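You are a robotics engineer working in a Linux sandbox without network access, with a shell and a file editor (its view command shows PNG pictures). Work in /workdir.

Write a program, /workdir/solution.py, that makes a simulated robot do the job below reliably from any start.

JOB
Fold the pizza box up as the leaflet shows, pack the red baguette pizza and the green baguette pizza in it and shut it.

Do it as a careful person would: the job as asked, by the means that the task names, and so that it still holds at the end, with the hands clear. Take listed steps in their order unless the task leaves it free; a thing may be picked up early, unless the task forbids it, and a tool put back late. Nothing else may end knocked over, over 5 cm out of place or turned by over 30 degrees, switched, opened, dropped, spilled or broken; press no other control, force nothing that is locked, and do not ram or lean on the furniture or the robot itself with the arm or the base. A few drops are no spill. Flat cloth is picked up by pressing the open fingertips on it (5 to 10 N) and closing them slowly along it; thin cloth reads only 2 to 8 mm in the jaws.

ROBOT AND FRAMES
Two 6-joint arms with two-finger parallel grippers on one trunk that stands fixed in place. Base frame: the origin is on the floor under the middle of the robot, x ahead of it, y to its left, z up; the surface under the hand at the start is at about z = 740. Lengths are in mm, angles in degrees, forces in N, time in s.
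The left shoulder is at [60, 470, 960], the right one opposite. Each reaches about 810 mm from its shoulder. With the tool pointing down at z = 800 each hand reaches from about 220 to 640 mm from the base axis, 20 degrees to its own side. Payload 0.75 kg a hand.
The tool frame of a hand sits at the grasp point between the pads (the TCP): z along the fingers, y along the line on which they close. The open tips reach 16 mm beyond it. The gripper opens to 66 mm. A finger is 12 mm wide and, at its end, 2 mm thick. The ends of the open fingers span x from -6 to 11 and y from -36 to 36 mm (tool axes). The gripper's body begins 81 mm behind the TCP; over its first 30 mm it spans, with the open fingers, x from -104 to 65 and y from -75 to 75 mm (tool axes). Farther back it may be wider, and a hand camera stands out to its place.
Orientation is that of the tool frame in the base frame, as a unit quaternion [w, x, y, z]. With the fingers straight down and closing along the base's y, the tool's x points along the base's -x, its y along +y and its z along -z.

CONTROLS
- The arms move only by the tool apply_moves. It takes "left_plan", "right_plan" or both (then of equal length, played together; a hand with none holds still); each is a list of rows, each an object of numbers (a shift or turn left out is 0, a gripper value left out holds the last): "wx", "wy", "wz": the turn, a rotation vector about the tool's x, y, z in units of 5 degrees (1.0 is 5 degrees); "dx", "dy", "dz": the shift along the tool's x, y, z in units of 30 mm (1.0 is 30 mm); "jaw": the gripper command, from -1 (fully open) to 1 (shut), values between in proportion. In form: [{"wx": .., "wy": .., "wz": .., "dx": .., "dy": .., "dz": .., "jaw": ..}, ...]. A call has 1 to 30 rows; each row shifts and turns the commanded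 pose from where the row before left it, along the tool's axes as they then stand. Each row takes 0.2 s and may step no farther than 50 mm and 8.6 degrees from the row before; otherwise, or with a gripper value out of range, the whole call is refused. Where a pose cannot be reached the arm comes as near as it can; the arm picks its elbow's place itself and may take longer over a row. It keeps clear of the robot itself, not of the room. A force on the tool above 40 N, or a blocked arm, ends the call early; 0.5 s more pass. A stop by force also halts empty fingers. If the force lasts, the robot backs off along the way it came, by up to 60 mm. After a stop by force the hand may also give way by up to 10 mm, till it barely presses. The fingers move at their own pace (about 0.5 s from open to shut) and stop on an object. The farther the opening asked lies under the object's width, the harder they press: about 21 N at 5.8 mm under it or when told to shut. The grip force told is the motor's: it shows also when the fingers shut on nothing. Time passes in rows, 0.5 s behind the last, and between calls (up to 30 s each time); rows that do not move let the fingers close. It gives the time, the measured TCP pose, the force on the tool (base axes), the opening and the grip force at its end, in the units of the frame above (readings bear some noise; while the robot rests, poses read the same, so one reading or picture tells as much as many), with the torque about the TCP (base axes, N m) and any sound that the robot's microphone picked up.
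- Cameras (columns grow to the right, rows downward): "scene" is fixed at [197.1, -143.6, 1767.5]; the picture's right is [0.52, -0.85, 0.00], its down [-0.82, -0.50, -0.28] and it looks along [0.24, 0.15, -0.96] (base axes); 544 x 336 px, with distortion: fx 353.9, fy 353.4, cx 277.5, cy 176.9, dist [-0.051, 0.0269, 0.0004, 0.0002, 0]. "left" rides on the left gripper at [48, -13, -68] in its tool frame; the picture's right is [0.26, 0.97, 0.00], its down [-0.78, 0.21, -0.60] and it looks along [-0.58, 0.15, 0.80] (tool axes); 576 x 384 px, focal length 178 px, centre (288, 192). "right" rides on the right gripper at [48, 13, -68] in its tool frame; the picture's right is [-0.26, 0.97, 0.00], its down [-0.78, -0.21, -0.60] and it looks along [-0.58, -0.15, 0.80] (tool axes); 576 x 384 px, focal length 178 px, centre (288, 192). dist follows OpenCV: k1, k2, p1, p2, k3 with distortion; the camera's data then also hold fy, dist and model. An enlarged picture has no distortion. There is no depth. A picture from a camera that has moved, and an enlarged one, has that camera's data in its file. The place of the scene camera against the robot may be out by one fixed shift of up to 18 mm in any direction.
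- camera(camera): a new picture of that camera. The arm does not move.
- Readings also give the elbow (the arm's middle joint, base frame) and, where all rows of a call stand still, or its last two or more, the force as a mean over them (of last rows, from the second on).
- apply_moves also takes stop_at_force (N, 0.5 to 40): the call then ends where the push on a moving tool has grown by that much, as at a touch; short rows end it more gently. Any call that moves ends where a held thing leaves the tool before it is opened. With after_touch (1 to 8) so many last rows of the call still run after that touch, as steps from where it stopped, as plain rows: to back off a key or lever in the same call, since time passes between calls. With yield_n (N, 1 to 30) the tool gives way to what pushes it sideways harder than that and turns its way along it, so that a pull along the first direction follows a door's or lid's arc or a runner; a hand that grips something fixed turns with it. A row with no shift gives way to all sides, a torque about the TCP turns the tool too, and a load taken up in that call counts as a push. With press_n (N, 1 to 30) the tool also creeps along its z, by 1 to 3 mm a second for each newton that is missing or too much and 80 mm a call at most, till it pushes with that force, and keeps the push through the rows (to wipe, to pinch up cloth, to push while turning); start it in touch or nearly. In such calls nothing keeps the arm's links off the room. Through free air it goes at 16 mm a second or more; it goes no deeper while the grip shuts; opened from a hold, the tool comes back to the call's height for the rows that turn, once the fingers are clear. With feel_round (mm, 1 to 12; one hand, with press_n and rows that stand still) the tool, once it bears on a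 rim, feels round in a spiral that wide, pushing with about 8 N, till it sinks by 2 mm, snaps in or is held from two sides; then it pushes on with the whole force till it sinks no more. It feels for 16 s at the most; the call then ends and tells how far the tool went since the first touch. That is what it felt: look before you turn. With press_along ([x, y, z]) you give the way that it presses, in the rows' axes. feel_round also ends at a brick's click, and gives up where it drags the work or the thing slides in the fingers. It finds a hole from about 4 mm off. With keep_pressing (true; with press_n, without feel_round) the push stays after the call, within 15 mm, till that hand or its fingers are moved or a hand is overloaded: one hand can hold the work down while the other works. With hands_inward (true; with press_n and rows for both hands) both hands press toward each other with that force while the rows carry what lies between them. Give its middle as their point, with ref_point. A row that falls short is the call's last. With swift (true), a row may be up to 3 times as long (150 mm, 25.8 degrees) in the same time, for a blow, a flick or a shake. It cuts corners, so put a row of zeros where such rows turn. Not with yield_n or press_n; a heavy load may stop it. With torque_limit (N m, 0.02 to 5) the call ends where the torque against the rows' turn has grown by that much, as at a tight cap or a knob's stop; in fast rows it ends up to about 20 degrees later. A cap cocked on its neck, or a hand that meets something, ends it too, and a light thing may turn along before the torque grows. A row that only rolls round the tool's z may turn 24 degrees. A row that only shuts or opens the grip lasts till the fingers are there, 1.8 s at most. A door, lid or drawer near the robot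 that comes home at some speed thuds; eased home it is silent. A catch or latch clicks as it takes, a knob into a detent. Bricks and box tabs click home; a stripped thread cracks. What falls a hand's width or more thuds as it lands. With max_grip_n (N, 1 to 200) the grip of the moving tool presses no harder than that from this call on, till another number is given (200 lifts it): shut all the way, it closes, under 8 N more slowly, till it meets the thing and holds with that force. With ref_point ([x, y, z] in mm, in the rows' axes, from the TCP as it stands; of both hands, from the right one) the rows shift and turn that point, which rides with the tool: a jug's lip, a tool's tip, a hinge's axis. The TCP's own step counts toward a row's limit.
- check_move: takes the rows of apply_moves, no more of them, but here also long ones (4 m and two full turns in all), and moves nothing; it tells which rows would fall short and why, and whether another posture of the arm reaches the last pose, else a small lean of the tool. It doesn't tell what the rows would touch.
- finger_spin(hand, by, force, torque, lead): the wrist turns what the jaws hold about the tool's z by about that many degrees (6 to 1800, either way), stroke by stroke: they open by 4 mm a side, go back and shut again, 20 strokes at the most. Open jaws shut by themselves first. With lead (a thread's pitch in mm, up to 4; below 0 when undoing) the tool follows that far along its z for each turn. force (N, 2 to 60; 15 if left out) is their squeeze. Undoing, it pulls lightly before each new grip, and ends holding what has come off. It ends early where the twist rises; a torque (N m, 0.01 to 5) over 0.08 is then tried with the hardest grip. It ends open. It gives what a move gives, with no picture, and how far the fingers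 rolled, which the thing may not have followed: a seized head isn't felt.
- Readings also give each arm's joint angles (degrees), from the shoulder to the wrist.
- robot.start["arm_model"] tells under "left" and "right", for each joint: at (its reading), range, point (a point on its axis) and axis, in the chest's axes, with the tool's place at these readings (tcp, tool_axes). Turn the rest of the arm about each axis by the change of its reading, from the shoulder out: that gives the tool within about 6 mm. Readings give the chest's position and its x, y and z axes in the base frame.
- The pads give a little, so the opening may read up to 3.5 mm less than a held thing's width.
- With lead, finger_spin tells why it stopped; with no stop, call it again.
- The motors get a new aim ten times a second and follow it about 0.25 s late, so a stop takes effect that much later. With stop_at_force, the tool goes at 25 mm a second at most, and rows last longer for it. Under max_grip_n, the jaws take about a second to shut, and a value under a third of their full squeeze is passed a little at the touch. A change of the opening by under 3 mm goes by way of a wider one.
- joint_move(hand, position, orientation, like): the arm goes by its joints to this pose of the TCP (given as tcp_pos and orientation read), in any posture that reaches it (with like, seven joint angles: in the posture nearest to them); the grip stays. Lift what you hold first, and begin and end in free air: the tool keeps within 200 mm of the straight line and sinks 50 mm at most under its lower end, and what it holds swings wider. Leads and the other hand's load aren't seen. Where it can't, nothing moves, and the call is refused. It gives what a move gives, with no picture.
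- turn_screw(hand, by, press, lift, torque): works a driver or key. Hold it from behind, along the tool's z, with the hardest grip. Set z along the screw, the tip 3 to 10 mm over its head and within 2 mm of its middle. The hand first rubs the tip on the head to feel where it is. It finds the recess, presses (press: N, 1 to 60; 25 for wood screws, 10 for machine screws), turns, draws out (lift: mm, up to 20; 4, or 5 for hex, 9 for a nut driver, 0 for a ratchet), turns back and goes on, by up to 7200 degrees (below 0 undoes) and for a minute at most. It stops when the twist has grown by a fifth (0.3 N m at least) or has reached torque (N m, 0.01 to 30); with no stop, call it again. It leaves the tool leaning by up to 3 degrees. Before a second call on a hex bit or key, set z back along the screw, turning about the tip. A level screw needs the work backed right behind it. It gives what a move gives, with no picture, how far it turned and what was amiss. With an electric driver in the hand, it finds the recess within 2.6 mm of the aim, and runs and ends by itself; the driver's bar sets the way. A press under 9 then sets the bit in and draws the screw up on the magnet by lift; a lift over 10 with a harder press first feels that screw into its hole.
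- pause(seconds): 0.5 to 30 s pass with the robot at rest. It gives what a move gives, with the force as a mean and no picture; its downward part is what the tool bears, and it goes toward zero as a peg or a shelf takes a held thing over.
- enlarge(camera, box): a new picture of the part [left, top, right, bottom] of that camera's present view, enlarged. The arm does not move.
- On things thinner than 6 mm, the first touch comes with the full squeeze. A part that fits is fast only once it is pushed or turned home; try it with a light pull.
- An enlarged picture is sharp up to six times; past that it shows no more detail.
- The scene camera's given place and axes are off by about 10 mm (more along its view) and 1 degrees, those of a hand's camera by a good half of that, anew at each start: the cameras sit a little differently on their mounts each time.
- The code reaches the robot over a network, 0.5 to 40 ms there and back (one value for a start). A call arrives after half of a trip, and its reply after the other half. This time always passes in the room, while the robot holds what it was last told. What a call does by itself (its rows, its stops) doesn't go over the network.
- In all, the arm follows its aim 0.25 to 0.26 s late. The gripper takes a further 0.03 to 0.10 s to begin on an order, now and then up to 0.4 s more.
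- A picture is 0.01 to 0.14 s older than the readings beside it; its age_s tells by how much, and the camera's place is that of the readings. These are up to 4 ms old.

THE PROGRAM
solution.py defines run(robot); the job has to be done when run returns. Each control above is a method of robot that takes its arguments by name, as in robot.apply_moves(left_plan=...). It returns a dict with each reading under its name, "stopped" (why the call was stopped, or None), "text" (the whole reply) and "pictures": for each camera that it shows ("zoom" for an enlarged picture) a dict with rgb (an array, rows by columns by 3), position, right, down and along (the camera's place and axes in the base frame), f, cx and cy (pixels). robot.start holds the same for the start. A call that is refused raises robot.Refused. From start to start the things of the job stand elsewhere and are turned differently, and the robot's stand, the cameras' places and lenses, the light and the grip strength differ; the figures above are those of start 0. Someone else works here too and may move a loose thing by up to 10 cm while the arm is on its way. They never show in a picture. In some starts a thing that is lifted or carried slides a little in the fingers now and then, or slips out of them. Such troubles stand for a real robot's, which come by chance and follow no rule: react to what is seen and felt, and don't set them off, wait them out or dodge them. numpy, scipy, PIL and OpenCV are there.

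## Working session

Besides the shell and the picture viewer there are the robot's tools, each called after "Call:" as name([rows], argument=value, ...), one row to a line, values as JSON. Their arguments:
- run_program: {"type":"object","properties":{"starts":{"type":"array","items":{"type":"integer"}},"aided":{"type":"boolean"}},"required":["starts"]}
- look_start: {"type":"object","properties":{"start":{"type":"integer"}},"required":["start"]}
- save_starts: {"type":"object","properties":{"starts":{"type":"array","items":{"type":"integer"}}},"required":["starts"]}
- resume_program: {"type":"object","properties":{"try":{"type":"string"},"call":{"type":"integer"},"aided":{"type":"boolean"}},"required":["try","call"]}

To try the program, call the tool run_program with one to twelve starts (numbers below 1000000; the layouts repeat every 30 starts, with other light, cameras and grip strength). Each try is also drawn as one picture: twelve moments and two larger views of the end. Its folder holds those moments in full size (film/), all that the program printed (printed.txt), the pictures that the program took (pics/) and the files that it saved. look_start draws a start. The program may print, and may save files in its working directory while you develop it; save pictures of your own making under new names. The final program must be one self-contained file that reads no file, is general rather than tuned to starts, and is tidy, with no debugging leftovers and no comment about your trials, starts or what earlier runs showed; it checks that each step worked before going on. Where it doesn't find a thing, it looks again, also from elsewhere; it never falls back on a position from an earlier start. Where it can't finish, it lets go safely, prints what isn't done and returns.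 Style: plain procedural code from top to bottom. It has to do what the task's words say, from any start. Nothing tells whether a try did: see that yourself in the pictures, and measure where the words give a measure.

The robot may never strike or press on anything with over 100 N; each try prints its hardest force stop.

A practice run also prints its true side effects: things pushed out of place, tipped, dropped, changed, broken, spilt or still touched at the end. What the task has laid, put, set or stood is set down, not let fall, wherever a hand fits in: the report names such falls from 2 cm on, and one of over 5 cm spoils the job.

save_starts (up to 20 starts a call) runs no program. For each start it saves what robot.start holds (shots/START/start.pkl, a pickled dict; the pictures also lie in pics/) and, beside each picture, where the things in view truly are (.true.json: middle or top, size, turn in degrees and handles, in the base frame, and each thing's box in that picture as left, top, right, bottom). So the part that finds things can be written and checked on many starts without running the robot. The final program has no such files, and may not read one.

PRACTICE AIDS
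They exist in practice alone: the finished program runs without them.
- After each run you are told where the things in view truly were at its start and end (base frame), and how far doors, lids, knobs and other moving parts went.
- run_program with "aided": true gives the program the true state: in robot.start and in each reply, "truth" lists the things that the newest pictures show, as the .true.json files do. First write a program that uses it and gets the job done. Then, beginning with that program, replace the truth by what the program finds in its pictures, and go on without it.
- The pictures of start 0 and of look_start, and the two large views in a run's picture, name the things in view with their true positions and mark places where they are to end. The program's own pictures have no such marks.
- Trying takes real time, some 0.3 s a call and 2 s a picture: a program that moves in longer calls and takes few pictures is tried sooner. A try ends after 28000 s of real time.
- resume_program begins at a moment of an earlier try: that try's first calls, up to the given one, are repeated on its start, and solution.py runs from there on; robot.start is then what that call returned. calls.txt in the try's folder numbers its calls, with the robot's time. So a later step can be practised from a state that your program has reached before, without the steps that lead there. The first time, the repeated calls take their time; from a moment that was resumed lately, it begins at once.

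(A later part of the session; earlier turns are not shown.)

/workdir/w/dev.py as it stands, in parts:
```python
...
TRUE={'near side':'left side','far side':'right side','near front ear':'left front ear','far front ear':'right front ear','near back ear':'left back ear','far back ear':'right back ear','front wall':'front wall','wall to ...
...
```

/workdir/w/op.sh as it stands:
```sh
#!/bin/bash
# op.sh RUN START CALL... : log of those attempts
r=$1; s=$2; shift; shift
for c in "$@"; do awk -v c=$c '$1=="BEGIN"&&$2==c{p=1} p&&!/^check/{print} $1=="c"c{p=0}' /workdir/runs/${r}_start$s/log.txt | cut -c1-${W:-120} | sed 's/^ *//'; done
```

```bash
cd /workdir; cat > w/opl.sh <<'E'
#!/bin/bash
# compact: opl.sh RUN START CALL...
/workdir/w/op.sh "$@" | grep -v -e '^TRUE' -e '^c[0-9]' -e '^the' -e '^STOP' | sed "${KEEP:-s/ e [-0-9,]*//}" | awk '/^BEGIN/{printf "\n%s %s %s: ",$2,$3,$4; next} {$1=""; printf "%s;",$0}' | cut -c1-${C:-520}
E
chmod +x w/opl.sh; w/opl.sh 086 13 49 126 650 83 161 178 197 383; w/opl.sh 086 2 223; w/opl.sh 086 22 172; w/opl.sh 086 13 847 879
```

```text
49 lift ns:  landed (0, 1) 21 -93,2,1 f 0,2,17 o 66,0; level -2.1 -34 -92,2,1 f -5,0,20 o 65,0; level -2.7 -31 -92,2,1 f -6,0,19 o 65,0; level -3.2 35 -92,2,2 f -2,-1,16 o 66,0; near -88,1,2 f -14,3,26 o 55,7; grip -87,1,2 f -4,-1,19 o 55,19; 10 -88,1,2 f -10,1,23 o 51,17 ns=14; 21 -87,1,2 f -6,1,17 o 49,19 ns=24;
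126 lift fs:  landed (0, -1) 21 92,18,2 f -3,1,19 o 66,0; level -2.1 -32 91,18,2 f 2,1,24 o 65,0; level -2.7 37 91,19,2 f -3,3,25 o 66,0; near 89,19,2 f 16,-3,21 o 57,12; grip 89,19,2 f 8,-1,25 o 56,19; 10 88,19,2 f 9,-1,26 o 56,17 fs=15; 21 88,19,2 f 5,-1,25 o 50,20 fs=24;
650 lift nw:  landed (0, -1) 21 -87,232,1 f -3,0,16 o 57,0; level -2.1 -32 -86,232,1 f -7,3,21 o 57,0; level -2.7 -27 -86,231,1 f -6,1,20 o 56,0; level -3.2 -31 -86,232,1 f -5,0,15 o 57,0; level -3.8 -29 -87,231,1 f -3,1,11 o 57,0; level -4.3 34 -86,232,1 f -1,-2,19 o 58,1; near -82,231,1 f -12,1,28 o 46,0; grip -80,231,1 f -4,0,20 o 44,20; 10 -77,231,0 f -7,0,14 o 43,16 nw=15; 21 -77,231,0 f -7,-1,20 o 42,19 nw=25;
83 bend ns:  shut -92,34,30 f -2,1,1 o 0,23;
161 bend fs:  shut 96,-35,31 f 5,-2,3 o 8,33 fs=42; shut 95,-34,31 f -2,1,1 o 0,23 fs=28;
178 bend fs:  shut 98,-16,24 f 4,-2,1 o 5,33; shut 98,-15,23 f -1,0,1 o 5,33; shut 98,-15,24 f -1,0,0 o 0,26 fs=24;
197 drag :  left hand out of reach, approached as far as the arm can: row 16 (row 16: the arm would meet the robot's body; s;
383 front :  holds -1,21,2 f 1,-1,24 o 0,26 T=0; 2,-187,21 f -7,-19,19 o 66,1;

223 overfold fs:  shut 93,22,40 f 0,-1,0 o 2,30 fs=90; 21 80,24,37 f 3,-2,1 o 2,29 fs=110; 42 62,22,30 f 1,1,2 o 2,28 fs=131; 52,15,24 f 1,1,3 o 10,1 fs=120; 46,17,18 f 2,-1,4 o 10,2 fs=130; 45,17,15 f 2,-1,8 o 11,4 fs=135; 46,17,15 f 2,-1,8 o 11,3; 46,17,15 f 1,0,8 o 11,3; 47,18,16 f 1,-3,5 o 10,2 fs=131; 49,21,15 f 1,-1,2 o 10,1 fs=124; 48,24,14 f 0,1,1 o 10,1 fs=121;

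172 overfold fs:  shut 95,21,43 f 5,-4,2 o 2,26 fs=90; 21 79,22,40 f 2,-3,3 o 2,25 fs=111; 42 63,23,32 f 0,0,9 o 2,26 fs=133; 58,24,25 f 3,1,7 o 12,3 fs=137; 56,24,23 f 5,0,13 o 12,6 fs=140 ffe=-6 fbe=-7; 54,24,21 f 6,2,17 o 13,8 fs=144 ffe=-16 fbe=-16; 53,24,19 f 4,4,18 o 13,8 fs=147 ffe=-22 fbe=-22; 52,24,18 f 5,5,20 o 13,8 ffe=-27 fbe=-27; 51,24,18 f 3,7,20 o 13,7 fs=149 ffe=-30 fbe=-30; 51,23,17 f 3,8,20 o 13,7 ffe=-34 fbe=-34; 50,23,16 f 5,7,18 o 13,8 fs=152 ffe=-39 fbe=-40; 43,14,16 f 3,6,17 o 13,7 ffe=-45 fb

847 pack red:  down 170,-208,15 f -4,-3,5 o 58,0; grip 173,-209,16 f 0,-1,7 o 41,11; set -34,11,6 f -3,-5,5 o 41,10; set -33,12,6 f 1,3,6 o 41,10;
879 pack red:  down -32,-13,5 f 1,1,0 o 58,0; grip -33,-14,4 f 1,1,3 o 42,10; set 29,7,4 f -4,3,6 o 42,10; set 29,7,3 f -2,2,8 o 42,10;
```

```bash
cd /workdir; ls; ls w; wc w/core.py w/model.py w/sight.py w/steps.py w/job.py w/dev.py; cat w/core.py
```

```text
__pycache__
pics
runs
shots
solution.py
start0
w
bun.py
cache.txt
core.py
core_v1.py.txt
core_v2.py.txt
core_v3.py.txt
data22.pkl
data22.py
dev.py
dev_old.py
dev_v1.py.txt
dev_v2.py.txt
dev_v3.py.txt
dry.py
e0.py
e1.py
e10.py
e11.py
e12.py
e13.py
e14.py
e15.py
e16.py
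e17.py
e18.py
e19.py
e2.py
e20.py
e21.py
e22.py
e23.py
e24.py
e25.py
e26.py
e3.py
e4.py
e5.py
e6.py
e7.py
e8.py
e9.py
ed.py
feas.py
geo.py
job.py
job_v3.py.txt
lay.py
lg.py
lg2.py
lg3.py
lib.py
m0.png
m1.png
m2.png
mk.sh
mk2.sh
mock.py
model.py
model_v1.py.txt
model_v2.py.txt
model_v3.py.txt
mont.py
off.py
op.sh
opl.sh
ov.py
plot.py
prim.py
rect0.png
sight.py
sight_v2.py.txt
sight_v3.py.txt
sm.py
steps.py
steps_Idom.py.txt
steps_v1.py.txt
steps_v2.py.txt
steps_v3.py.txt
t.png
t1.png
t1.py
t2.png
t2.py
t3.py
t4.py
t5.py
t6.py
t7.py
tile.py
top.py
v1.py
vis.py
  358  1676 12114 w/core.py
  218  1363  9300 w/model.py
  483  3434 25165 w/sight.py
  730  4533 32857 w/steps.py
  157   697  5574 w/job.py
  116   544  7092 w/dev.py
 2062 12247 92102 total
import re
from itertools import islice, product, tee

import cv2
import numpy as np
from scipy.ndimage import median_filter
from scipy.optimize import least_squares
from scipy.spatial import cKDTree
from scipy.spatial.distance import cdist
from scipy.spatial.transform import Rotation

HANDS = ('left', 'right')
SIGN = {'left': -1.0, 'right': 1.0}
TABLE = 740.0
CARD = 2.8
S = {}      # the robot, its last reply and what is known of the things
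ARM = {}    # for each hand: calibration, wanted joint angles, last command


class Trouble(Exception):
    """A step that cannot be finished."""


# ---------------------------------------------------------------- geometry

def vec(*x):
    return np.array(x, float)


UP = vec(0, 0, 1)


def unit(v):
    return np.asarray(v, float) / np.linalg.norm(v)


def sin(deg):
    return np.sin(np.radians(deg))


def cos(deg):
    return np.cos(np.radians(deg))


def rot_x(a):
    c, s = cos(a), sin(a)
    return np.array([[1, 0, 0], [0, c, -s], [0, s, c]])


def rot_y(a):
    c, s = cos(a), sin(a)
    return np.array([[c, 0, s], [0, 1, 0], [-s, 0, c]])


def rot_z(a):
    c, s = cos(a), sin(a)
    return np.array([[c, -s, 0], [s, c, 0], [0, 0, 1]])


def turn(w):
    """The matrix of a rotation vector in degrees."""
    return cv2.Rodrigues(np.radians(np.asarray(w, float)))[0]


def turn_of(R):
    return np.degrees(Rotation.from_matrix(R).as_rotvec())


def axes(z, y):
    """Tool axes with the fingers along z, closing as nearly along y as they can."""
    z = unit(z)
    y = unit(y - z * np.dot(y, z))
    return np.c_[np.cross(y, z), y, z]


def between(a, b, t):
    return a[0] + (b[0] - a[0]) * t, a[1] @ turn(turn_of(a[1].T @ b[1]) * t)


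def ride(a, b):
    """The pose b, given in the frame a."""
    return a[0] + a[1] @ b[0], a[1] @ b[1]


def inverse(a):
    return -a[1].T @ a[0], a[1].T


def nudged(a, x):
    return a[0] + x[:3], turn(x[3:6]) @ a[1]


# ---------------------------------------------------------------- arm model

LIMITS = np.array([[-175, 175], [-104, 70], [18, 178], [-175, 175], [-105, 126], [-175, 175]], float)
DEADBAND = vec(0.25, 0.56, 0.47, 0.15, 0.12, 0.38)     # degrees lost to friction
STIFFNESS = vec(79, 246, 240, 54, 86, 17)              # N m / rad
HAND_LENGTH = 199.7


def shoulder(h):
    return vec(60, -470 * SIGN[h], 960)


def chain(root, q):
    """TCP, tool axes, elbow and wrist for six joint angles."""
    upper = rot_z(q[0]) @ rot_y(q[1])
    elbow = root + upper @ vec(60, 0, 300)
    fore = upper @ rot_y(q[2])
    wrist = elbow + fore[:, 2] * 300
    R = fore @ rot_z(q[3]) @ rot_y(q[4]) @ rot_z(q[5])
    return wrist + R[:, 2] * HAND_LENGTH, R, elbow, wrist


def solve_chain(root, pose, near):
    """Joint angles for a pose and the margin to the nearest limit (negative: out of reach)."""
    d = pose[0] - pose[1][:, 2] * HAND_LENGTH - root
    r, far, upper = np.hypot(d[0], d[1]), np.linalg.norm(d), np.hypot(60, 300)
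    bend = np.arccos(np.clip((far ** 2 - upper ** 2 - 300 ** 2) / (600 * upper), -1, 1))
    crank = np.arctan2(60, 300)
    lift = np.arctan2(r, d[2]) - np.arctan2(300 * np.sin(bend), upper + 300 * np.cos(bend)) - crank
    arm = np.degrees([np.arctan2(d[1], d[0]), lift, bend + crank])
    M = (rot_z(arm[0]) @ rot_y(arm[1] + arm[2])).T @ pose[1]
    options = [np.r_[arm, np.degrees([np.arctan2(s * M[1, 2], s * M[0, 2]), s * np.arccos(np.clip(M[2, 2], -1, 1)),
                                      np.arctan2(s * M[2, 1], -s * M[2, 0])])] for s in (1, -1)]
    room = lambda q: np.minimum(q - LIMITS[:, 0], LIMITS[:, 1] - q)
    q = min(options, key=lambda q: np.abs(q - near).sum() + 20 * np.maximum(8 - room(q)[3:], 0).sum())
    return np.clip(q, *LIMITS.T), min(np.delete(room(q), 2).min(), (upper + 299 - far) / 2)


def pose_of(h, q):
    return chain(ARM[h]['root'], q)[:2]


def joints_for(h, pose, near=None):
    return solve_chain(ARM[h]['root'], pose, ARM[h]['q'] if near is None else near)


def read_pose(h):
    w, x, y, z = S['reply'][h + '_orientation']
    return vec(*S['reply'][h + '_tcp_pos']), Rotation.from_quat([x, y, z, w]).as_matrix()


def read_joints(h):
    j, s = S['reply'][h + '_joint angles'], SIGN[h]
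    return vec(s * j[0], j[1], j[3], s * j[4], j[5], s * j[6])


def motor_joints(h):
    """The motors' angles, refined by the pose reading where the wrist allows it."""
    coarse = read_joints(h)
    fine = solve_chain(shoulder(h), read_pose(h), coarse)[0]
    return fine if np.abs(fine - coarse).max() < 1 else coarse


def true_pose(h):
    return pose_of(h, motor_joints(h) + ARM[h]['offset'])


def tip_now(h):
    p, R = true_pose(h)
    return p + R @ ARM[h]['tip']


def force(h):
    return vec(*S['reply'][h + '_ft_force'])


def torque(h):
    return vec(*S['reply'][h + '_wrist_torque']) * 1000


def give(h, q, push):
    """How far the joints give way (degrees) to the arm's weight and to a push of the tip."""
    root = ARM[h]['root']
    p, R, elbow, wrist = chain(root, q)
    fore = rot_z(q[0]) @ rot_y(q[1] + q[2])
    across = rot_z(q[0])[:, 1]
    spin = np.array([UP, across, across, fore[:, 2], fore @ rot_z(q[3])[:, 1], R[:, 2]])
    origin = np.array([root, root, elbow, wrist, wrist, wrist])
    moment = lambda point, f: (np.cross(point - origin, f) * spin).sum(1)
    sag = moment(wrist + R[:, 2] * 90, -UP) * vec(0, 0.95 / 400, 0.55 / 300, 0.65 / 90, 0.35 / 90, 0)
    return sag - np.degrees(moment(p + R @ ARM[h]['tip'], push) / 1000 / STIFFNESS)


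# ---------------------------------------------------------------- motion
# A way is a list of (joint angles, opening in mm or None, push of the tip in N or None).

def command(h, q, push):
    """The pose to command so that the soft arm really gets to q and pushes as asked."""
    a = ARM[h]
    a['lead'] = np.clip(a['lead'] + 4 * (q - a['q']), -DEADBAND, DEADBAND)
    a['q'] = q
    if push is not None:
        a['push'] = np.asarray(push, float)
    return chain(shoulder(h), q - a['offset'] + a['lead'] + a['bias'] - give(h, q, a['push']))[:2]


def rows_for(h, way):
    """The rows that play a way, and the hand's state after each."""
    rows, states = [], []
    for q, opening, push in way:
        a, b = ARM[h]['sent'], command(h, q, push)
        size = max(np.linalg.norm(b[0] - a[0]) / 48, np.linalg.norm(turn_of(a[1].T @ b[1])) / 8.3)
        b = ARM[h]['sent'] = between(a, b, 1 / size) if size > 1 else b
        shift, w = a[1].T @ (b[0] - a[0]) / 30, turn_of(a[1].T @ b[1]) / 5
        row = dict(zip(('dx', 'dy', 'dz', 'wx', 'wy', 'wz'), map(float, np.r_[shift, w])))
        if opening is not None:
            row['jaw'] = float(np.clip(1 - opening / 33, -1, 1))
        rows.append(row)
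        states.append(dict(ARM[h]))
    return rows, states


def note(reply):
    S['reply'] = reply
    S['clicks'] += reply['text'].count('click')


def resend(h):
    """Makes the robot's commanded pose the one noted here, by a joint move."""
    pose, q, s = ARM[h]['sent'], motor_joints(h), SIGN[h]
    x, y, z, w = Rotation.from_matrix(pose[1]).as_quat()
    note(S['robot'].joint_move(hand=h, position=pose[0].tolist(), orientation=[float(v) for v in (w, x, y, z)],
                               like=[float(v) for v in (s * q[0], q[1], 0, q[2], s * q[3], q[4], s * q[5])]))


def anchor(h):
    """Starts afresh from where the hand is."""
    ARM[h].update(q=motor_joints(h) + ARM[h]['offset'], lead=np.zeros(6), bias=np.zeros(6), extra=np.zeros(3))
    ARM[h]['sent'] = command(h, ARM[h]['q'], np.zeros(3))
    resend(h)


def go(left=None, right=None, carrying=False, **options):
    """Plays the ways together. Card that slides out from between the fingers is no reason to stop."""
    ways = {h: list(w) for h, w in (('left', left), ('right', right)) if w}
    count, done = max(map(len, ways.values())), 0
    for way in ways.values():
        way += [(way[-1][0], None, None)] * (count - len(way))
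    while done < count:
        plans = {h: rows_for(h, way[done:done + 30]) for h, way in ways.items()}
        note(S['robot'].apply_moves(**{h + '_plan': plans[h][0] for h in ways}, **options))
        stop = S['reply']['stopped'] or ''
        if 'left the tool' in stop and not carrying:
            row = min(int(re.search(r'\d+|$', stop).group() or 30), 30, count - done)
            for h in ways:
                ARM[h].update(plans[h][1][row - 1])
            for h in HANDS:
                resend(h)
            done += row
        elif stop or 'short by' in S['reply']['text']:
            for h in HANDS:
                anchor(h)
            raise Trouble(f"the arm stopped: {stop or 'it fell short'}")
        else:
            done += 30


def swing(h, *stops, opening=None):
    """A way through the stops that is straight in joint space."""
    way = []
    for q0, q1 in zip((ARM[h]['q'],) + stops, stops):
        n = int(np.abs(q1 - q0).max() / 9) + 1
        while True:
            qs = np.linspace(q0, q1, n + 1)
            poses = [pose_of(h, q) for q in qs]
            if all(np.linalg.norm(a[0] - b[0]) < 32 and np.linalg.norm(turn_of(a[1].T @ b[1])) < 6
                   for a, b in zip(poses, poses[1:])):
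                break
            n += 1 + n // 8
        way += [(q, opening, None) for q in qs[1:]]
    return way


def line(h, pose, opening=None, push=None, rows=1, after=None):
    """A straight way to the pose, over which the push changes evenly. It may go on from the end of another way."""
    q, _, old = after[-1] if after else (ARM[h]['q'], None, ARM[h]['push'])
    new = old if push is None else np.asarray(push, float)
    start, way = pose_of(h, q), list(after or [])
    size = max(np.linalg.norm(pose[0] - start[0]) / 28, np.linalg.norm(turn_of(start[1].T @ pose[1])) / 5.5,
               np.linalg.norm(new - old) / 9)
    n = max(rows, int(np.ceil(size)))
    for k in range(1, n + 1):
        q, margin = joints_for(h, between(start, pose, k / n), q)
        if margin < -8:
            raise Trouble(f'the {h} hand cannot reach {np.round(pose[0])}')
        way.append((q, opening, old + (new - old) * k / n))
    return way


def wanted(h):
    return pose_of(h, ARM[h]['q'])


def move(h, *poses, opening=None, push=None, rows=1, **options):
    way = None
    for pose in poses:
        way = line(h, pose, opening, push, rows, way)
    go(**{h: way}, **options)


def shift(h, by, **how):
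    p, R = wanted(h)
    move(h, (p + by, R), **how)


def at_tip(h, point, R):
    return point - R @ ARM[h]['tip'], R


def trim(h):
    """Learns what is left of the tracking error, in free air."""
    a = ARM[h]
    a['bias'] = np.clip(a['bias'] + a['q'] - a['offset'] - motor_joints(h), -1.5, 1.5)


def begin(robot):
    S.update(robot=robot, reply=robot.start, box=box_pose((420, 100, 0)), fold=dict.fromkeys(PANELS, 0.0),
             things=np.zeros((0, 4)), clutter=np.zeros((0, 2)), pizzas={}, packed={}, set={}, clicks=0)
    for h in HANDS:
        ARM[h] = dict(root=shoulder(h), offset=np.zeros(6), tip=vec(1, 0, 16))
        anchor(h)


# ---------------------------------------------------------------- the blank
# Box frame: u across the blank, v along it toward the lid, z up from the table.

HALF_OUTLINE = [
    (0, -207), (34, -207), (34, -209.8), (68, -209.8), (68, -207), (86, -207), (89, -156.6), (89, -150),
    (92.3, -150), (92.3, -96), (95.2, -96), (95.2, -153), (133, -153), (143, -133), (143, -93.3), (144.7, -93.3),
    (144.7, 93.3), (143, 93.3), (143, 133), (133, 153), (95.2, 153), (95.2, 96), (92, 96), (92, 149.7),
    (87.2, 149.7), (87.2, 156), (98, 159), (106, 165), (114, 174), (123, 188), (132.8, 206), (132.8, 309.5),
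    (87.2, 327), (87.2, 333), (83, 333.5), (71, 378.5), (0, 378.5)]


def box_point(u, v, z):
    return S['box'][0] + S['box'][1] @ vec(u, v, z)


def box_dir(u, v, z):
    return S['box'][1] @ vec(u, v, z)


def in_box(point):
    return (point - S['box'][0]) @ S['box'][1]


def box_pose(x):
    return vec(x[0], x[1], TABLE), rot_z(x[2])


def numbers_of(pose):
    return vec(*pose[0][:2], np.degrees(np.arctan2(pose[1][1, 0], pose[1][0, 0])))


def box_numbers():
    return numbers_of(S['box'])
```

```bash
cd /workdir; cat w/model.py
```

```text
# ---------------------------------------------------------------- the box's panels

def mirrored(half):
    return half + [(-u, v) for u, v in half[::-1]]


def make_panels():
    """For each panel: its parent, the middle of its crease, the way it lies from there, and its flat outline."""
    panels = {
        'base': (None, None, None, mirrored([(91.5, -96.5), (91.5, 96.5)])),
        'front wall': ('base', (0, -96.5), (0, -1), mirrored([(92.3, -150), (92.3, -96.5)])),
        'wall top': ('front wall', (0, -150), (0, -1), mirrored([(89, -156.6), (89, -150)])),
        'inner wall': ('wall top', (0, -156.6), (0, -1), mirrored(HALF_OUTLINE[1:7])),
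        'back wall': ('base', (0, 96.5), (0, 1), mirrored([(92, 96.5), (92, 149.7)])),
        'lid': ('back wall', (0, 149.7), (0, 1), mirrored([(87.2, 149.7), (87.2, 333)])),
        'flap': ('lid', (0, 333), (0, 1), mirrored([(83, 333), (71, 378.5)]))}
    side = [(91.5, -93.3), (144.7, -93.3), (144.7, 93.3), (91.5, 93.3)]
    ear = [(143, 93.3), (143, 133), (133, 153), (95.2, 153), (95.2, 93.3)]
    for s, where in ((-1, 'near'), (1, 'far')):
        panels[where + ' side'] = 'base', (s * 91.5, 0), (s, 0), [(s * u, v) for u, v in side[::s]]
        panels[where + ' wing'] = 'lid', (s * 87.2, 250), (s, 0), [(s * u, v) for u, v in HALF_OUTLINE[25:33][::s]]
        for f, end in ((-1, ' front ear'), (1, ' back ear')):
            panels[where + end] = where + ' side', (s * 119, f * 93.3), (0, f), [(s * u, f * v) for u, v in ear[::s * f]]
    return panels


PANELS = make_panels()


def family(name):
    """A panel and those that hang on it."""
    return [name] + [n for child in PANELS if PANELS[child][0] == name for n in family(child)]


def crease_frame(name, fold=None):
    """At the middle of a crease: x the way the panel would lie unfolded, z out of the parent's inner face."""
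    parent, point, out, _ = PANELS[name]
    return ride(panel_pose(parent, fold), (vec(*point, CARD / 2), np.c_[vec(*out, 0), vec(-out[1], out[0], 0), UP]))


def panel_pose(name, fold=None):
    """Where a panel's flat coordinates lie now, or would lie with some folds changed."""
    parent, point, out, _ = PANELS[name]
    if parent is None:
        return S['box']
    R = turn(vec(out[1], -out[0], 0) * {**S['fold'], **(fold or {})}[name])
    point = vec(*point, CARD / 2)
    return ride(panel_pose(parent, fold), (point - R @ point, R))


def carried(pose, points):
    return np.asarray(points, float) @ pose[1].T + pose[0]


def panel_dots(name, step=10):
    """Points all over a flat panel."""
    outline = np.float32(PANELS[name][3])
    low, high = outline.min(0), outline.max(0)
    us, vs = (np.linspace(a, b, int((b - a) / step) + 2) for a, b in zip(low, high))
    return np.array([(u, v, CARD / 2) for u in us for v in vs if cv2.pointPolygonTest(outline, (u, v), True) > -1])


DOTS = {name: panel_dots(name) for name in PANELS}


# ---------------------------------------------------------------- room to move in
# Hands, arms and obstacles are sets of balls: rows of x, y, z and radius.

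FINGER = [(1.5, 1, 11, 5), (1, 5, -4, 10), (-7, 10, -22, 11), (9, 10, -22, 11), (-14, 16, -50, 15), (14, 16, -50, 15)]
PALM = ([(x, y, -86, 14) for x in (-6, 6) for y in (-62, -40, -20, 0, 20, 40, 62)]
        + [(x, y, z, 2) for x in (-17, 17) for y in (-74, 74) for z in (-74, -98)]
        + [(-5, 0, -118, 36), (-80, 0, -120, 26), (-100, 0, -122, 26), (0, 0, -165, 36)])
FINGERS = 2 * len(FINGER)
PIZZA = [(x, y, 8) for x in (-11, 11) for y in range(-60, 61, 15)]
EASY = 12


def balls(h, q, opening):
    p, R, elbow, wrist = chain(ARM[h]['root'], q)
    hand = np.array([(x, s * (opening / 2 + y), z, r) for s in (1, -1) for x, y, z, r in FINGER]
                    + PALM + [(52, 13 * SIGN[h], -86, 15)])
    hand[:, :3] = carried((p, R), hand[:, :3])
    return np.r_[hand, np.c_[np.linspace(wrist, elbow, 6), np.full(6, 42)]]


def balls_now(h):
    return balls(h, ARM[h]['q'], S['reply'][h + '_opening'])


def whole_arm(h, q):
    upper = np.linspace(chain(ARM[h]['root'], q)[2], ARM[h]['root'] - UP * 60, 8)
    return np.r_[balls(h, q, 66), np.c_[upper, np.full(8, 50)]]


def other(h):
    return HANDS[1 - HANDS.index(h)]


def gap(a, b):
    return (cdist(a[:, :3], b[:, :3]) - a[:, 3:] - b[:, 3]).min()


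def panel_balls(names, fold=None):
    dots = np.concatenate([carried(panel_pose(n, fold), DOTS[n]) for n in names])
    dots = dots[dots[:, 2] > TABLE + 4]
    return np.c_[dots, np.full(len(dots), 2)]


def low_things():
    pizzas = [np.c_[carried(pizza, PIZZA), np.full(len(PIZZA), 11)] for pizza in S['pizzas'].values()]
    return np.concatenate([np.c_[S['clutter'], np.full((len(S['clutter']), 2), (TABLE + 7, 5))]] + pizzas)


def obstacles(without=()):
    """The box, less some panels, and the other things on the table."""
    box = panel_balls([n for n in PANELS if n == 'base' or n not in without])
    return np.concatenate([box, S['things']] + ([] if 'pizzas' in without else [low_things()]))


def room(body, things):
    """How far balls are from the table, the robot's own plinth and the things."""
    x, _, z, r = body.T
    plinth = np.hypot(np.maximum(x - 178, 0), np.maximum(z - 840, 0)) - r
    return min((z - r - TABLE).min(), plinth.min(), gap(body, things))


def rate(h, plan, things, spared):
    """Ease (under 0 if impossible), swept balls and first joint angles of a plan.

    A plan is a list of (pose, opening). The arm must stay clear of the things, the fingers only of the spared ones."""
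    if max(np.linalg.norm(p - R[:, 2] * HAND_LENGTH - shoulder(h)) for (p, R), _ in plan) > 605:
        return -1, None, None
    steps = plan[:1]
    for (a, _), (b, opening) in zip(plan, plan[1:]):
        n = int(max(np.linalg.norm(b[0] - a[0]) / 70, np.linalg.norm(turn_of(a[1].T @ b[1])) / 20)) + 1
        steps += [(between(a, b, k / n), opening) for k in range(1, n)] + [(b, opening)]
    q, ease, swept, qs = vec(0, 0, 90, 0, 60, 0), EASY, [], []
    for pose, opening in steps:
        q, margin = joints_for(h, pose, q)
        ease = min(ease, margin, abs(q[4]) - 8, 60 - np.abs(q - qs[-1]).max() if qs else EASY)
        if ease <= 0:
            return -1, None, None
        qs.append(q)
    for q, (_, opening) in zip(qs, steps):
        swept.append(balls(h, q, opening))
        ease = min(ease, room(swept[-1][FINGERS:], things) + 2, gap(swept[-1][:FINGERS], spared) + 4)
        if ease <= 0:
            return -1, None, None
    return ease, np.concatenate(swept), qs[0]


def ranked(options, moving=(), touched=(), also=np.zeros((0, 4))):
    """Options are (hand, cost, plan, anything). Yields (merit, option, balls, joint angles), the best first."""
    found, things, spared = [], np.r_[obstacles(moving), also], np.r_[obstacles((*moving, *touched)), also]
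    for option in sorted(options, key=lambda option: option[1]):
        while found and found[-1][0] >= EASY - option[1]:
            yield found.pop()
        ease, swept, q = rate(option[0], option[2], things, spared)
        if ease > 0:
            found = sorted(found + [(ease - option[1], option, swept, q)], key=lambda entry: entry[0])
    yield from found[::-1]


def choose(options, moving, touched=()):
    for entry in ranked(options, moving, touched):
        return entry
    raise Trouble(f'no hand can get at the {moving[0]}')


def travel(h, goal, opening):
    """Brings the hand to the goal's joint angles, round the box, the things and the other arm."""
    things, start = np.r_[obstacles(), balls_now(other(h))], ARM[h]['q']
    free = lambda q: min(room(balls(h, q, o), things) for o in (opening, S['reply'][h + '_opening']))

    def raised(q, rise):
        p, R = pose_of(h, q)
        higher, margin = joints_for(h, (p + UP * rise, R), q)
        return [higher] if rise and margin > 2 and np.abs(higher - q).max() < 60 else []

    enough, best = min(25, free(start) - 1, free(goal) - 1), None
    for middle in ([], [ARM[h]['park']]):
        for rise in (0, 60, 130, 220):
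            way = swing(h, *raised(start, rise), *middle, *raised(goal, rise), goal, opening=opening)
            least = min(free(q) for q, _, _ in way)
            if best is None or (best[0] < enough and least > best[0]):
                best = least, way
            if best[0] >= enough:
                break
        if best[0] >= enough:
            break
    if best[0] < min(enough, 5):
        raise Trouble(f'the {h} hand finds no free way')
    go(**{h: best[1] + [(goal, None, None)]})


def park(*hands):
    for h in hands or sorted(HANDS, key=lambda h: -wanted(h)[0][2]):
        if np.abs(ARM[h]['q'] - ARM[h]['park']).max() > 1:
            ARM[h]['bias'] = np.zeros(6)
            travel(h, ARM[h]['park'], 66)


def placed(frame, point, R, y=0):
    """The pose with axes R that has the lowest end of the fingers, y from their middle, at a point. All in a frame."""
    R = frame[1] @ R
    tip = vec(1.5 - 5.5 * np.clip(6 * R[2, 0], -1, 1), y, 16)
    return carried(frame, point) - R @ tip, R


def moved(pose, by):
    return pose[0] + by, pose[1]


def jaws_along_x(roll, lean, flip):
    """Fingers down and closing along x (the tool's y is flip * x), leaning about x, then rolled toward -x."""
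    return rot_y(-roll) @ rot_x(lean) @ axes(-UP, vec(flip, 0, 0))
```

```bash
cd /workdir; sed -n 1,380p w/steps.py
```

```text
# ---------------------------------------------------------------- working with force

def settle_on(h, pose, way_in):
    """Comes to a pose in free air from a short way off, and corrects what the soft arm lacks."""
    move(h, moved(pose, way_in))
    trim(h)
    move(h, pose, rows=2)
    trim(h)


def bear(h, *steps, **options):
    """Goes through steps of (pose, opening, push, rows), then learns how far the push was out."""
    a, way = ARM[h], None
    for pose, opening, push, rows in steps:
        way = line(h, pose, opening, push + a['extra'], rows, way)
    go(**{h: way}, **options)
    a['extra'] = np.clip(a['extra'] + 0.7 * (push + force(h)), -12, 12)


def follow(each=1, most=22, rows=2, **steps):
    """Takes hands through steps of (pose, opening, push), making up for the arms' lag after every few."""
    for i in range(0, max(map(len, steps.values())), each):
        ways = dict.fromkeys(steps)
        for h in steps:
            for pose, opening, push in steps[h][i:i + each]:
                ways[h] = line(h, pose, opening, push, rows, ways[h])
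        go(**ways)
        for h in steps:
            a = ARM[h]
            a['bias'] = np.clip(a['bias'] + 0.6 * (a['q'] - a['offset'] - motor_joints(h)), -3, 3)
            watch(h)
            if np.linalg.norm(force(h) + a['push']) > most:
                raise Trouble(f'the {h} hand is caught')


def until(done, tries, what):
    """Counts the tries till something is done."""
    for k in range(tries):
        if done():
            return
        yield k
    if not done():
        raise Trouble(what)


def watch(h, tag=''):
    pass


def dwell(seconds):
    note(S['robot'].pause(seconds=seconds))


def relax(h):
    """Takes all push off the hand."""
    ARM[h]['extra'] = np.zeros(3)
    shift(h, UP * 2, push=np.zeros(3), rows=2)


def withdraw():
    """Lets go, and draws the hands that are low down back along their fingers."""
    for h in HANDS:
        if wanted(h)[0][2] < TABLE + 260 and np.abs(ARM[h]['q'] - ARM[h]['park']).max() > 1:
            try:
                relax(h)
                move(h, wanted(h), opening=min(66, S['reply'][h + '_opening'] + 16), rows=2, max_grip_n=200)
                shift(h, UP * 10 - wanted(h)[1][:, 2] * 45)
                shift(h, UP * 30)
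            except (Trouble, S['robot'].Refused) as trouble:
                print(trouble)


def approach(h, hover, opening, tip=(1.5, 0, 16)):
    """Brings the first hand of a step over the box, and makes sure that the box is still where it was."""
    ARM[h]['tip'] = vec(*tip)
    travel(h, hover, opening)
    check_unmoved()


def join_in(h, hover, opening):
    ARM[h]['tip'] = vec(1.5, 0, 16)
    travel(h, hover, opening)


def holding_options(h):
    for u, v in product((-50, 0, 50), (-60, -20, 20, 60)):
        for lean, heading in [(0, 0)] + list(product((20, 35, 48), range(30, 181, 30))):
            for roll in (0, 90, 180, 270):
                R = rot_z(-SIGN[h] * heading) @ rot_y(lean) @ axes(-UP, rot_z(roll)[:, 1])
                pose = placed((box_point(u, v, CARD), np.eye(3)), np.zeros(3), R)
                yield h, lean / 25 + np.hypot(u, v) / 100, [(moved(pose, -R[:, 2] * 45), 0), (pose, 0)], None


def choose_pair(options, moving, touched=(), also=np.zeros((0, 4))):
    """Picks one of a hand's options, and a place out of its way where the other hand pins the base to the table."""
    holders, best = {}, None
    for work in islice(ranked(options, moving, touched), 24):
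        if best and best[0] >= work[0]:
            break
        h = other(work[1][0])
        holders[h], entries = tee(holders.get(h) or ranked(holding_options(h)))
        for hold in entries:
            if best and best[0] >= min(work[0], hold[0]):
                break
            apart = gap(hold[2][-len(balls_now(h)):], np.r_[work[2], also])
            total = min(work[0], hold[0], apart / 3)
            if apart > 8 and (best is None or total > best[0]):
                best = total, work, hold
    if best is None:
        raise Trouble(f'the hands cannot both get at the {moving[0]}')
    return best


def hold_base(hold):
    _, (h, _, (_, (pose, _)), _), _, hover = hold
    approach(h, hover, 0)
    settle_on(h, moved(pose, UP * 4), -pose[1][:, 2] * 8)
    bear(h, (pose, None, -UP * 2, 2), (pose, None, -UP * 12, 2))
    bear(h, (pose, None, -UP * 22, 2))
    bear(h, (pose, None, -UP * 22, 1))
    watch(h, 'holds')


def stop_holding(h):
    relax(h)
    shift(h, UP * 6 - wanted(h)[1][:, 2] * 45)


# ---------------------------------------------------------------- creasing with one hand
# One finger pins the card behind the crease. The other grips the panel's cut edge, and the hand rolls back.

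LENGTH = {'side': 53.2, 'wing': 45.6, 'flap': 45.5, 'wall': 51.5}
BEHIND = 6          # how far behind the crease the card is pinned
LEVEL = -2.4        # the roll at which one fingertip is on the card and the other on the table


def straddle(frame, lean, flip, roll, opening, up=0):
    return placed(frame, vec(-BEHIND - 2.2, 0, CARD / 2 + up), jaws_along_x(roll, lean, flip), -flip * (opening / 2 + 2.2))


def pinch(frame, lean, flip, roll, out):
    return placed(frame, rot_y(-roll) @ vec(0, 0, out), jaws_along_x(roll, lean, flip))


def spring_back(angle):
    """Where a crease comes to rest after being held at an angle for some seconds."""
    return float(np.interp(angle, (10, 24, 58, 180), (0, 6.5, 32, 106.5)))


def length_of(name):
    return LENGTH[name.split()[-1]]


def spots_on(name, spots, leans=(0, -15, 15, -28, 28)):
    """Both hands, and frames along a crease, each with the leans and flips that a hand may take there."""
    for h, along, lean, flip in product(HANDS, spots, leans, (1, -1)):
        yield h, abs(lean) / 6 + abs(along) / 40, (ride(crease_frame(name), (vec(0, along, 0), np.eye(3))), lean, flip)


def plan_lift(name):
    options, rolls = [], (48, 41, 34) if S['fold'][name] >= 4 and name not in FRONT else (21,)
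    for (h, cost, spot), roll in product(spots_on(name, (0, -20, 20, -40, 40)), rolls):
        last = straddle(*spot, roll, length_of(name) + 2)
        plan = [(straddle(*spot, LEVEL, 64, 60), 64), (straddle(*spot, LEVEL, 64), 64), (last, length_of(name)),
                (moved(last, UP * 40), 64)]
        if carried(spot[0], (length_of(name) + 6, 0, 0))[0] > S['edge'] + 12:
            options.append((h, cost + (rolls[0] - roll) / 4, plan, (spot, roll)))
    return choose(options, family(name))


def level_out(h, spot, push):
    """Rolls the hand till the outer fingertip bears on the table too. Gives that roll."""
    out = spot[0][1][:, 0]
    for roll in LEVEL + 0.3 - 0.55 * np.arange(5):
        bear(h, (straddle(*spot, roll, S['reply'][h + '_opening']), None, push, 2))
        lever = (torque(h) @ np.cross(out, UP) - 16 * force(h) @ out) / max(force(h)[2], 5)
        watch(h, f'level {roll:.1f} {lever:.0f}')
        if lever > -15:
            break
    return roll


def lift(chosen, name):
    """Grips a panel's edge, rolls it up and holds it there, so that it springs back only part of the way."""
    _, (h, _, _, (spot, roll)), _, hover = chosen
    rest = S['fold'][name]
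    width = length_of(name) * cos(rest) + BEHIND
    pose = lambda roll, opening=None: straddle(*spot, roll, opening or S['reply'][h + '_opening'])
    squeeze, start = 19 if rest < 15 else 13, LEVEL + (0.3 if rest < 4 else 1.2)
    inward = -spot[0][1][:, 0]
    push = -UP * (0.6 * squeeze + 11 - 4 * inward @ unit(spot[0][0] - shoulder(h))) + inward * 0.3 * squeeze
    approach(h, hover, min(65.5, width + 6), (1.5, -spot[2] * 27, 16))
    settle_on(h, moved(pose(start), UP * 3), UP * 5)
    bear(h, (pose(start), None, -UP * 2, 2), (pose(start), None, -UP * 13, 2))
    watch(h, f'landed {spot[1:]} {roll}')
    if rest < 4:    # the outer finger meets the edge right on the table, and the inner one takes the load before the grip is firm
        start = level_out(h, spot, push) - 0.3
        bear(h, (pose(start, width - 3), length_of(name), push, 5))
        watch(h, 'near')
        start += 0.6
    bear(h, (pose(start), None, push, 1), (pose(start, width - 3), 0, push, 8), max_grip_n=squeeze)
    watch(h, 'grip')
    if S['reply'][h + '_opening'] < length_of(name) * cos(rest) - 7.5:
        raise Trouble(f'the {name} slid under the fingers')
    for angle in np.linspace(0, roll, int(roll / 13) + 2)[1:]:
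        bear(h, (pose(angle), None, push, 4))
        watch(h, angle)
        if S['reply'][h + '_opening'] < width - 20:
            S['fold'][name] = max(rest, spring_back(rest + angle - 6)) + 1.2
            raise Trouble(f'the {name} slipped from the fingers')
    dwell(5)
    S['fold'][name] = spring_back(rest + roll + 3)
    relax(h)
    shift(h, UP * 14, opening=65.5, rows=2, max_grip_n=200)
    shift(h, UP * 40)


# ---------------------------------------------------------------- holding a standing panel

def fork(spot, name, angle, depth):
    """The pose and the opening that have one finger at a leaning panel's edge and the other on its inner face."""
    opening = depth * abs(cos(angle)) / sin(angle) + 3
    point = vec(length_of(name) * cos(angle) - depth * cos(angle) / sin(angle) / 2, 0, length_of(name) * sin(angle) - depth)
    return placed(spot[0], point, jaws_along_x(0, *spot[1:])), opening


def depth_of(name, most=25):
    return min(most, length_of(name) * sin(S['fold'][name]) - 3)


def grab_plan(spot, name, most=25):
    pose = fork(spot, name, S['fold'][name], depth_of(name, most))[0]
    return [(moved(pose, UP * 50), 66), (pose, 66), (pinch(*spot, 0, length_of(name) - most), 0)]


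def grab(h, spot, name, hover, come=approach, most=25):
    """Closes the fingers on a panel, which stands it upright. Gives the fingertips' height on it."""
    rest, depth = S['fold'][name], depth_of(name, most)
    pose, opening = fork(spot, name, rest, depth)
    come(h, hover, min(66, opening + 28))
    settle_on(h, pose, UP * (depth + 8))
    way = None
    for opening in np.arange(opening - 4, 4, -6):
        angle = np.degrees(np.arctan2(depth, opening - 3))
        way = line(h, fork(spot, name, angle, depth + (angle - rest) / 25)[0], opening, None, 2, way)
    out = length_of(name) - depth - (90 - rest) / 30
    go(**{h: line(h, pinch(*spot, 0, out), 0, -UP * 3, 4, way)})
    watch(h, 'shut')
    for _ in range(2):
        if S['reply'][h + '_opening'] > 3.6:    # a grip that has stalled only goes on after it has been eased
            move(h, wanted(h), opening=S['reply'][h + '_opening'] + 1)
            move(h, wanted(h), opening=0, rows=4)
            watch(h, 'shut')
    if not 1 < S['reply'][h + '_opening'] < 7:
        raise Trouble(f'the fingers did not shut on the {name}')
    return out


def let_go(h, name, outward):
    aside = outward * max(0, length_of(name) * cos(S['fold'][name]) - 26)
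    shift(h, aside, opening=66, push=np.zeros(3), rows=4)
    shift(h, UP * 55)


def plan_bend(name, angle):
    return choose([(h, cost, grab_plan(spot, name) + [(pinch(*spot, min(angle - 90, 48), 25), 0)], spot)
                   for h, cost, spot in spots_on(name, (0, -20, 20, -40, 40))], family(name))


def bend(chosen, name, angle):
    """Holds a panel folded over to the angle, so that it springs back only part of the way."""
    _, (h, _, _, spot), _, hover = chosen
    out = grab(h, spot, name, hover)
    top = min(angle - 90, np.degrees(np.arctan2(out + 85, 76)))
    for part in (0.5, 0.9, 1) if top else ():
        move(h, pinch(*spot, top * (part - 0.2), out), pinch(*spot, top * part, out), push=-UP * 5)
        trim(h) if part < 1 else dwell(8)
        watch(h, f'roll {top * part:.0f}')
    move(h, pinch(*spot, top / 2, out), pinch(*spot, 0, out))
    S['set'][name] = S['fold'][name] = max(S['set'].get(name, 0), spring_back(90 + top))
    let_go(h, name, spot[0][1][:, 0])


OVERFOLD = 152      # from this angle a side springs back to upright


def overfold_pose(spot, angle, out):
    return placed(spot[0], rot_y(-angle) @ vec(out, 0, -CARD / 2), jaws_along_x(42, *spot[1:]), spot[2] * 5)


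def plan_overfold(name):
    return choose([(h, cost, grab_plan(spot, name, 10) + [(overfold_pose(spot, OVERFOLD, 43), 10)], spot)
                   for h, cost, spot in spots_on(name, (0, -20, 20, -40, 40))], family(name))


def overfold(chosen, name):
    """Takes a creased side by its edge and presses it well over, so that it stands upright afterwards."""
    _, (h, _, _, spot), _, hover = chosen
    out = grab(h, spot, name, hover, most=10)
    for roll in (21, 42):
        move(h, pinch(*spot, roll, out), push=-UP * roll / 5, rows=4)
        trim(h)
        watch(h, roll)
    path = [(138, 9), (145, 14), (OVERFOLD - 2, 18)] + [(OVERFOLD, 18)] * 6
    follow(rows=3, most=17, **{h: [(overfold_pose(spot, a, out), 10, spot[0][1] @ vec(-0.3, 0, -1) * push) for a, push in path]})
    ARM[h]['bias'] = np.zeros(6)
    move(h, overfold_pose(spot, 135, out), push=-UP * 3, rows=3)
    move(h, pinch(*spot, 22, out), pinch(*spot, 0, out), push=np.zeros(3), rows=3)
    S['set'][name] = S['fold'][name] = spring_back(OVERFOLD)
    S['fold'].update(dict.fromkeys(family(name)[1:], -20))
    let_go(h, name, np.zeros(3))


def plan_drag(goal):
    options = []
    for name in SIDES:
        for h, cost, spot in spots_on(name, (0, -40, 40)) if S['fold'][name] > 50 else ():
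            plan = grab_plan(spot, name)
            there = ride(goal, ride(inverse(S['box']), plan[-1][0]))
            options.append((h, cost, plan + [(there, 0), (moved(there, UP * 55), 66)], (spot, name)))
    return choose(options, list(PANELS))


def drag(chosen, goal):
    """Takes the box by a standing side and slides it to a new place."""
    _, (h, _, _, (spot, name)), _, hover = chosen
    there = ride(goal, ride(inverse(S['box']), pinch(*spot, 0, grab(h, spot, name, hover))))
    size = max(np.linalg.norm(there[0] - wanted(h)[0]) / 10, np.linalg.norm(turn_of(wanted(h)[1].T @ there[1])) / 2)
    move(h, moved(wanted(h), UP * 3), moved(there, UP * 3), rows=2 + int(size / 2))
    trim(h)
    move(h, there, rows=2)
    S['box'] = goal
    let_go(h, name, np.zeros(3))


# ---------------------------------------------------------------- ears

def ear_steps(name, lean, slant, flip):
    """The outer fingertip sweeps the ear round, low down, so that the side hardly gives way. The last step leads back."""
    side = PANELS[name][0]
    out, inward = box_dir(*PANELS[name][2], 0), -box_dir(*PANELS[side][2], 0)
    tool = axes(-(UP * cos(slant) + inward * sin(slant)) * cos(lean) - out * sin(lean),
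                (inward * cos(slant) - UP * sin(slant)) * flip)
    corner = box_point(PANELS[side][1][0], PANELS[name][1][1], 17), np.eye(3)
    first, last = S['fold'][name] - 32, (120 if name in FRONT_EARS else 135) + 12 * (S['fold'][name] > 30)
    return [(placed(corner, 44 * (out * cos(a) + inward * sin(a)), tool, -flip * 31), 62,
             (inward * cos(a) - out * sin(a)) * 3 * (a > first + 20))
            for a in [*np.linspace(first, last, 2 * int((last - first) / 38) + 3), 70]]


def plan_ear(name):
    options = []
    for h, lean, slant, flip in product(HANDS, (10, 22, 32, 42), (-14, -7, 0, 7), (1, -1)):
        steps = ear_steps(name, lean, slant, flip)
        plan = [(moved(steps[0][0], UP * 55), 62)] + [step[:2] for step in steps[::2] + steps[-1:]]
        options.append((h, abs(lean - 25) / 10 + abs(slant + 11) / 4, plan + [(moved(steps[-1][0], UP * 65), 62)], steps))
    return choose_pair(options, [name], [PANELS[name][0]])


def fold_ear(chosen, name):
    _, (_, (h, _, _, steps), _, hover), hold = chosen
    hold_base(hold)
    join_in(h, hover, 62)
    settle_on(h, steps[0][0], UP * 45)
    follow(2, **{h: steps[1:-1]})
    dwell(6)
    watch(h, 'held')
    move(h, steps[-3][0], steps[-1][0], moved(steps[-1][0], UP * 65), push=np.zeros(3), rows=3)
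    S['fold'].update({name: 85, PANELS[name][0]: min(S['fold'][PANELS[name][0]] - 2, 82)})
    stop_holding(other(h))


# ---------------------------------------------------------------- the front wall

FRONT_PATH = [  # the three folds, the place pushed, the hand's slant, its push, and the outer finger's place
    (42, 0, 4, 36, 32, 0, 140), (56, 2, 6, 32, 32, 1, 140), (70, 3, 8, 26, 32, 2, 140), (83, 4, 8, 21, 32, 3, 140),
    (91, 16, 10, 19, 32, 8, 140), (91, 34, 10, 19, 32, 10, 140), (91, 54, 10, 19, 32, 10, 140), (91, 74, 11, 21, 30, 10, 20),
    (91, 92, 14, 25, 25, 9, 6), (91, 97, 28, 31, 18, 8, 3), (91, 97, 44, 36, 10, 8, 2), (91, 97, 58, 38, 3, 8, 2)]
```

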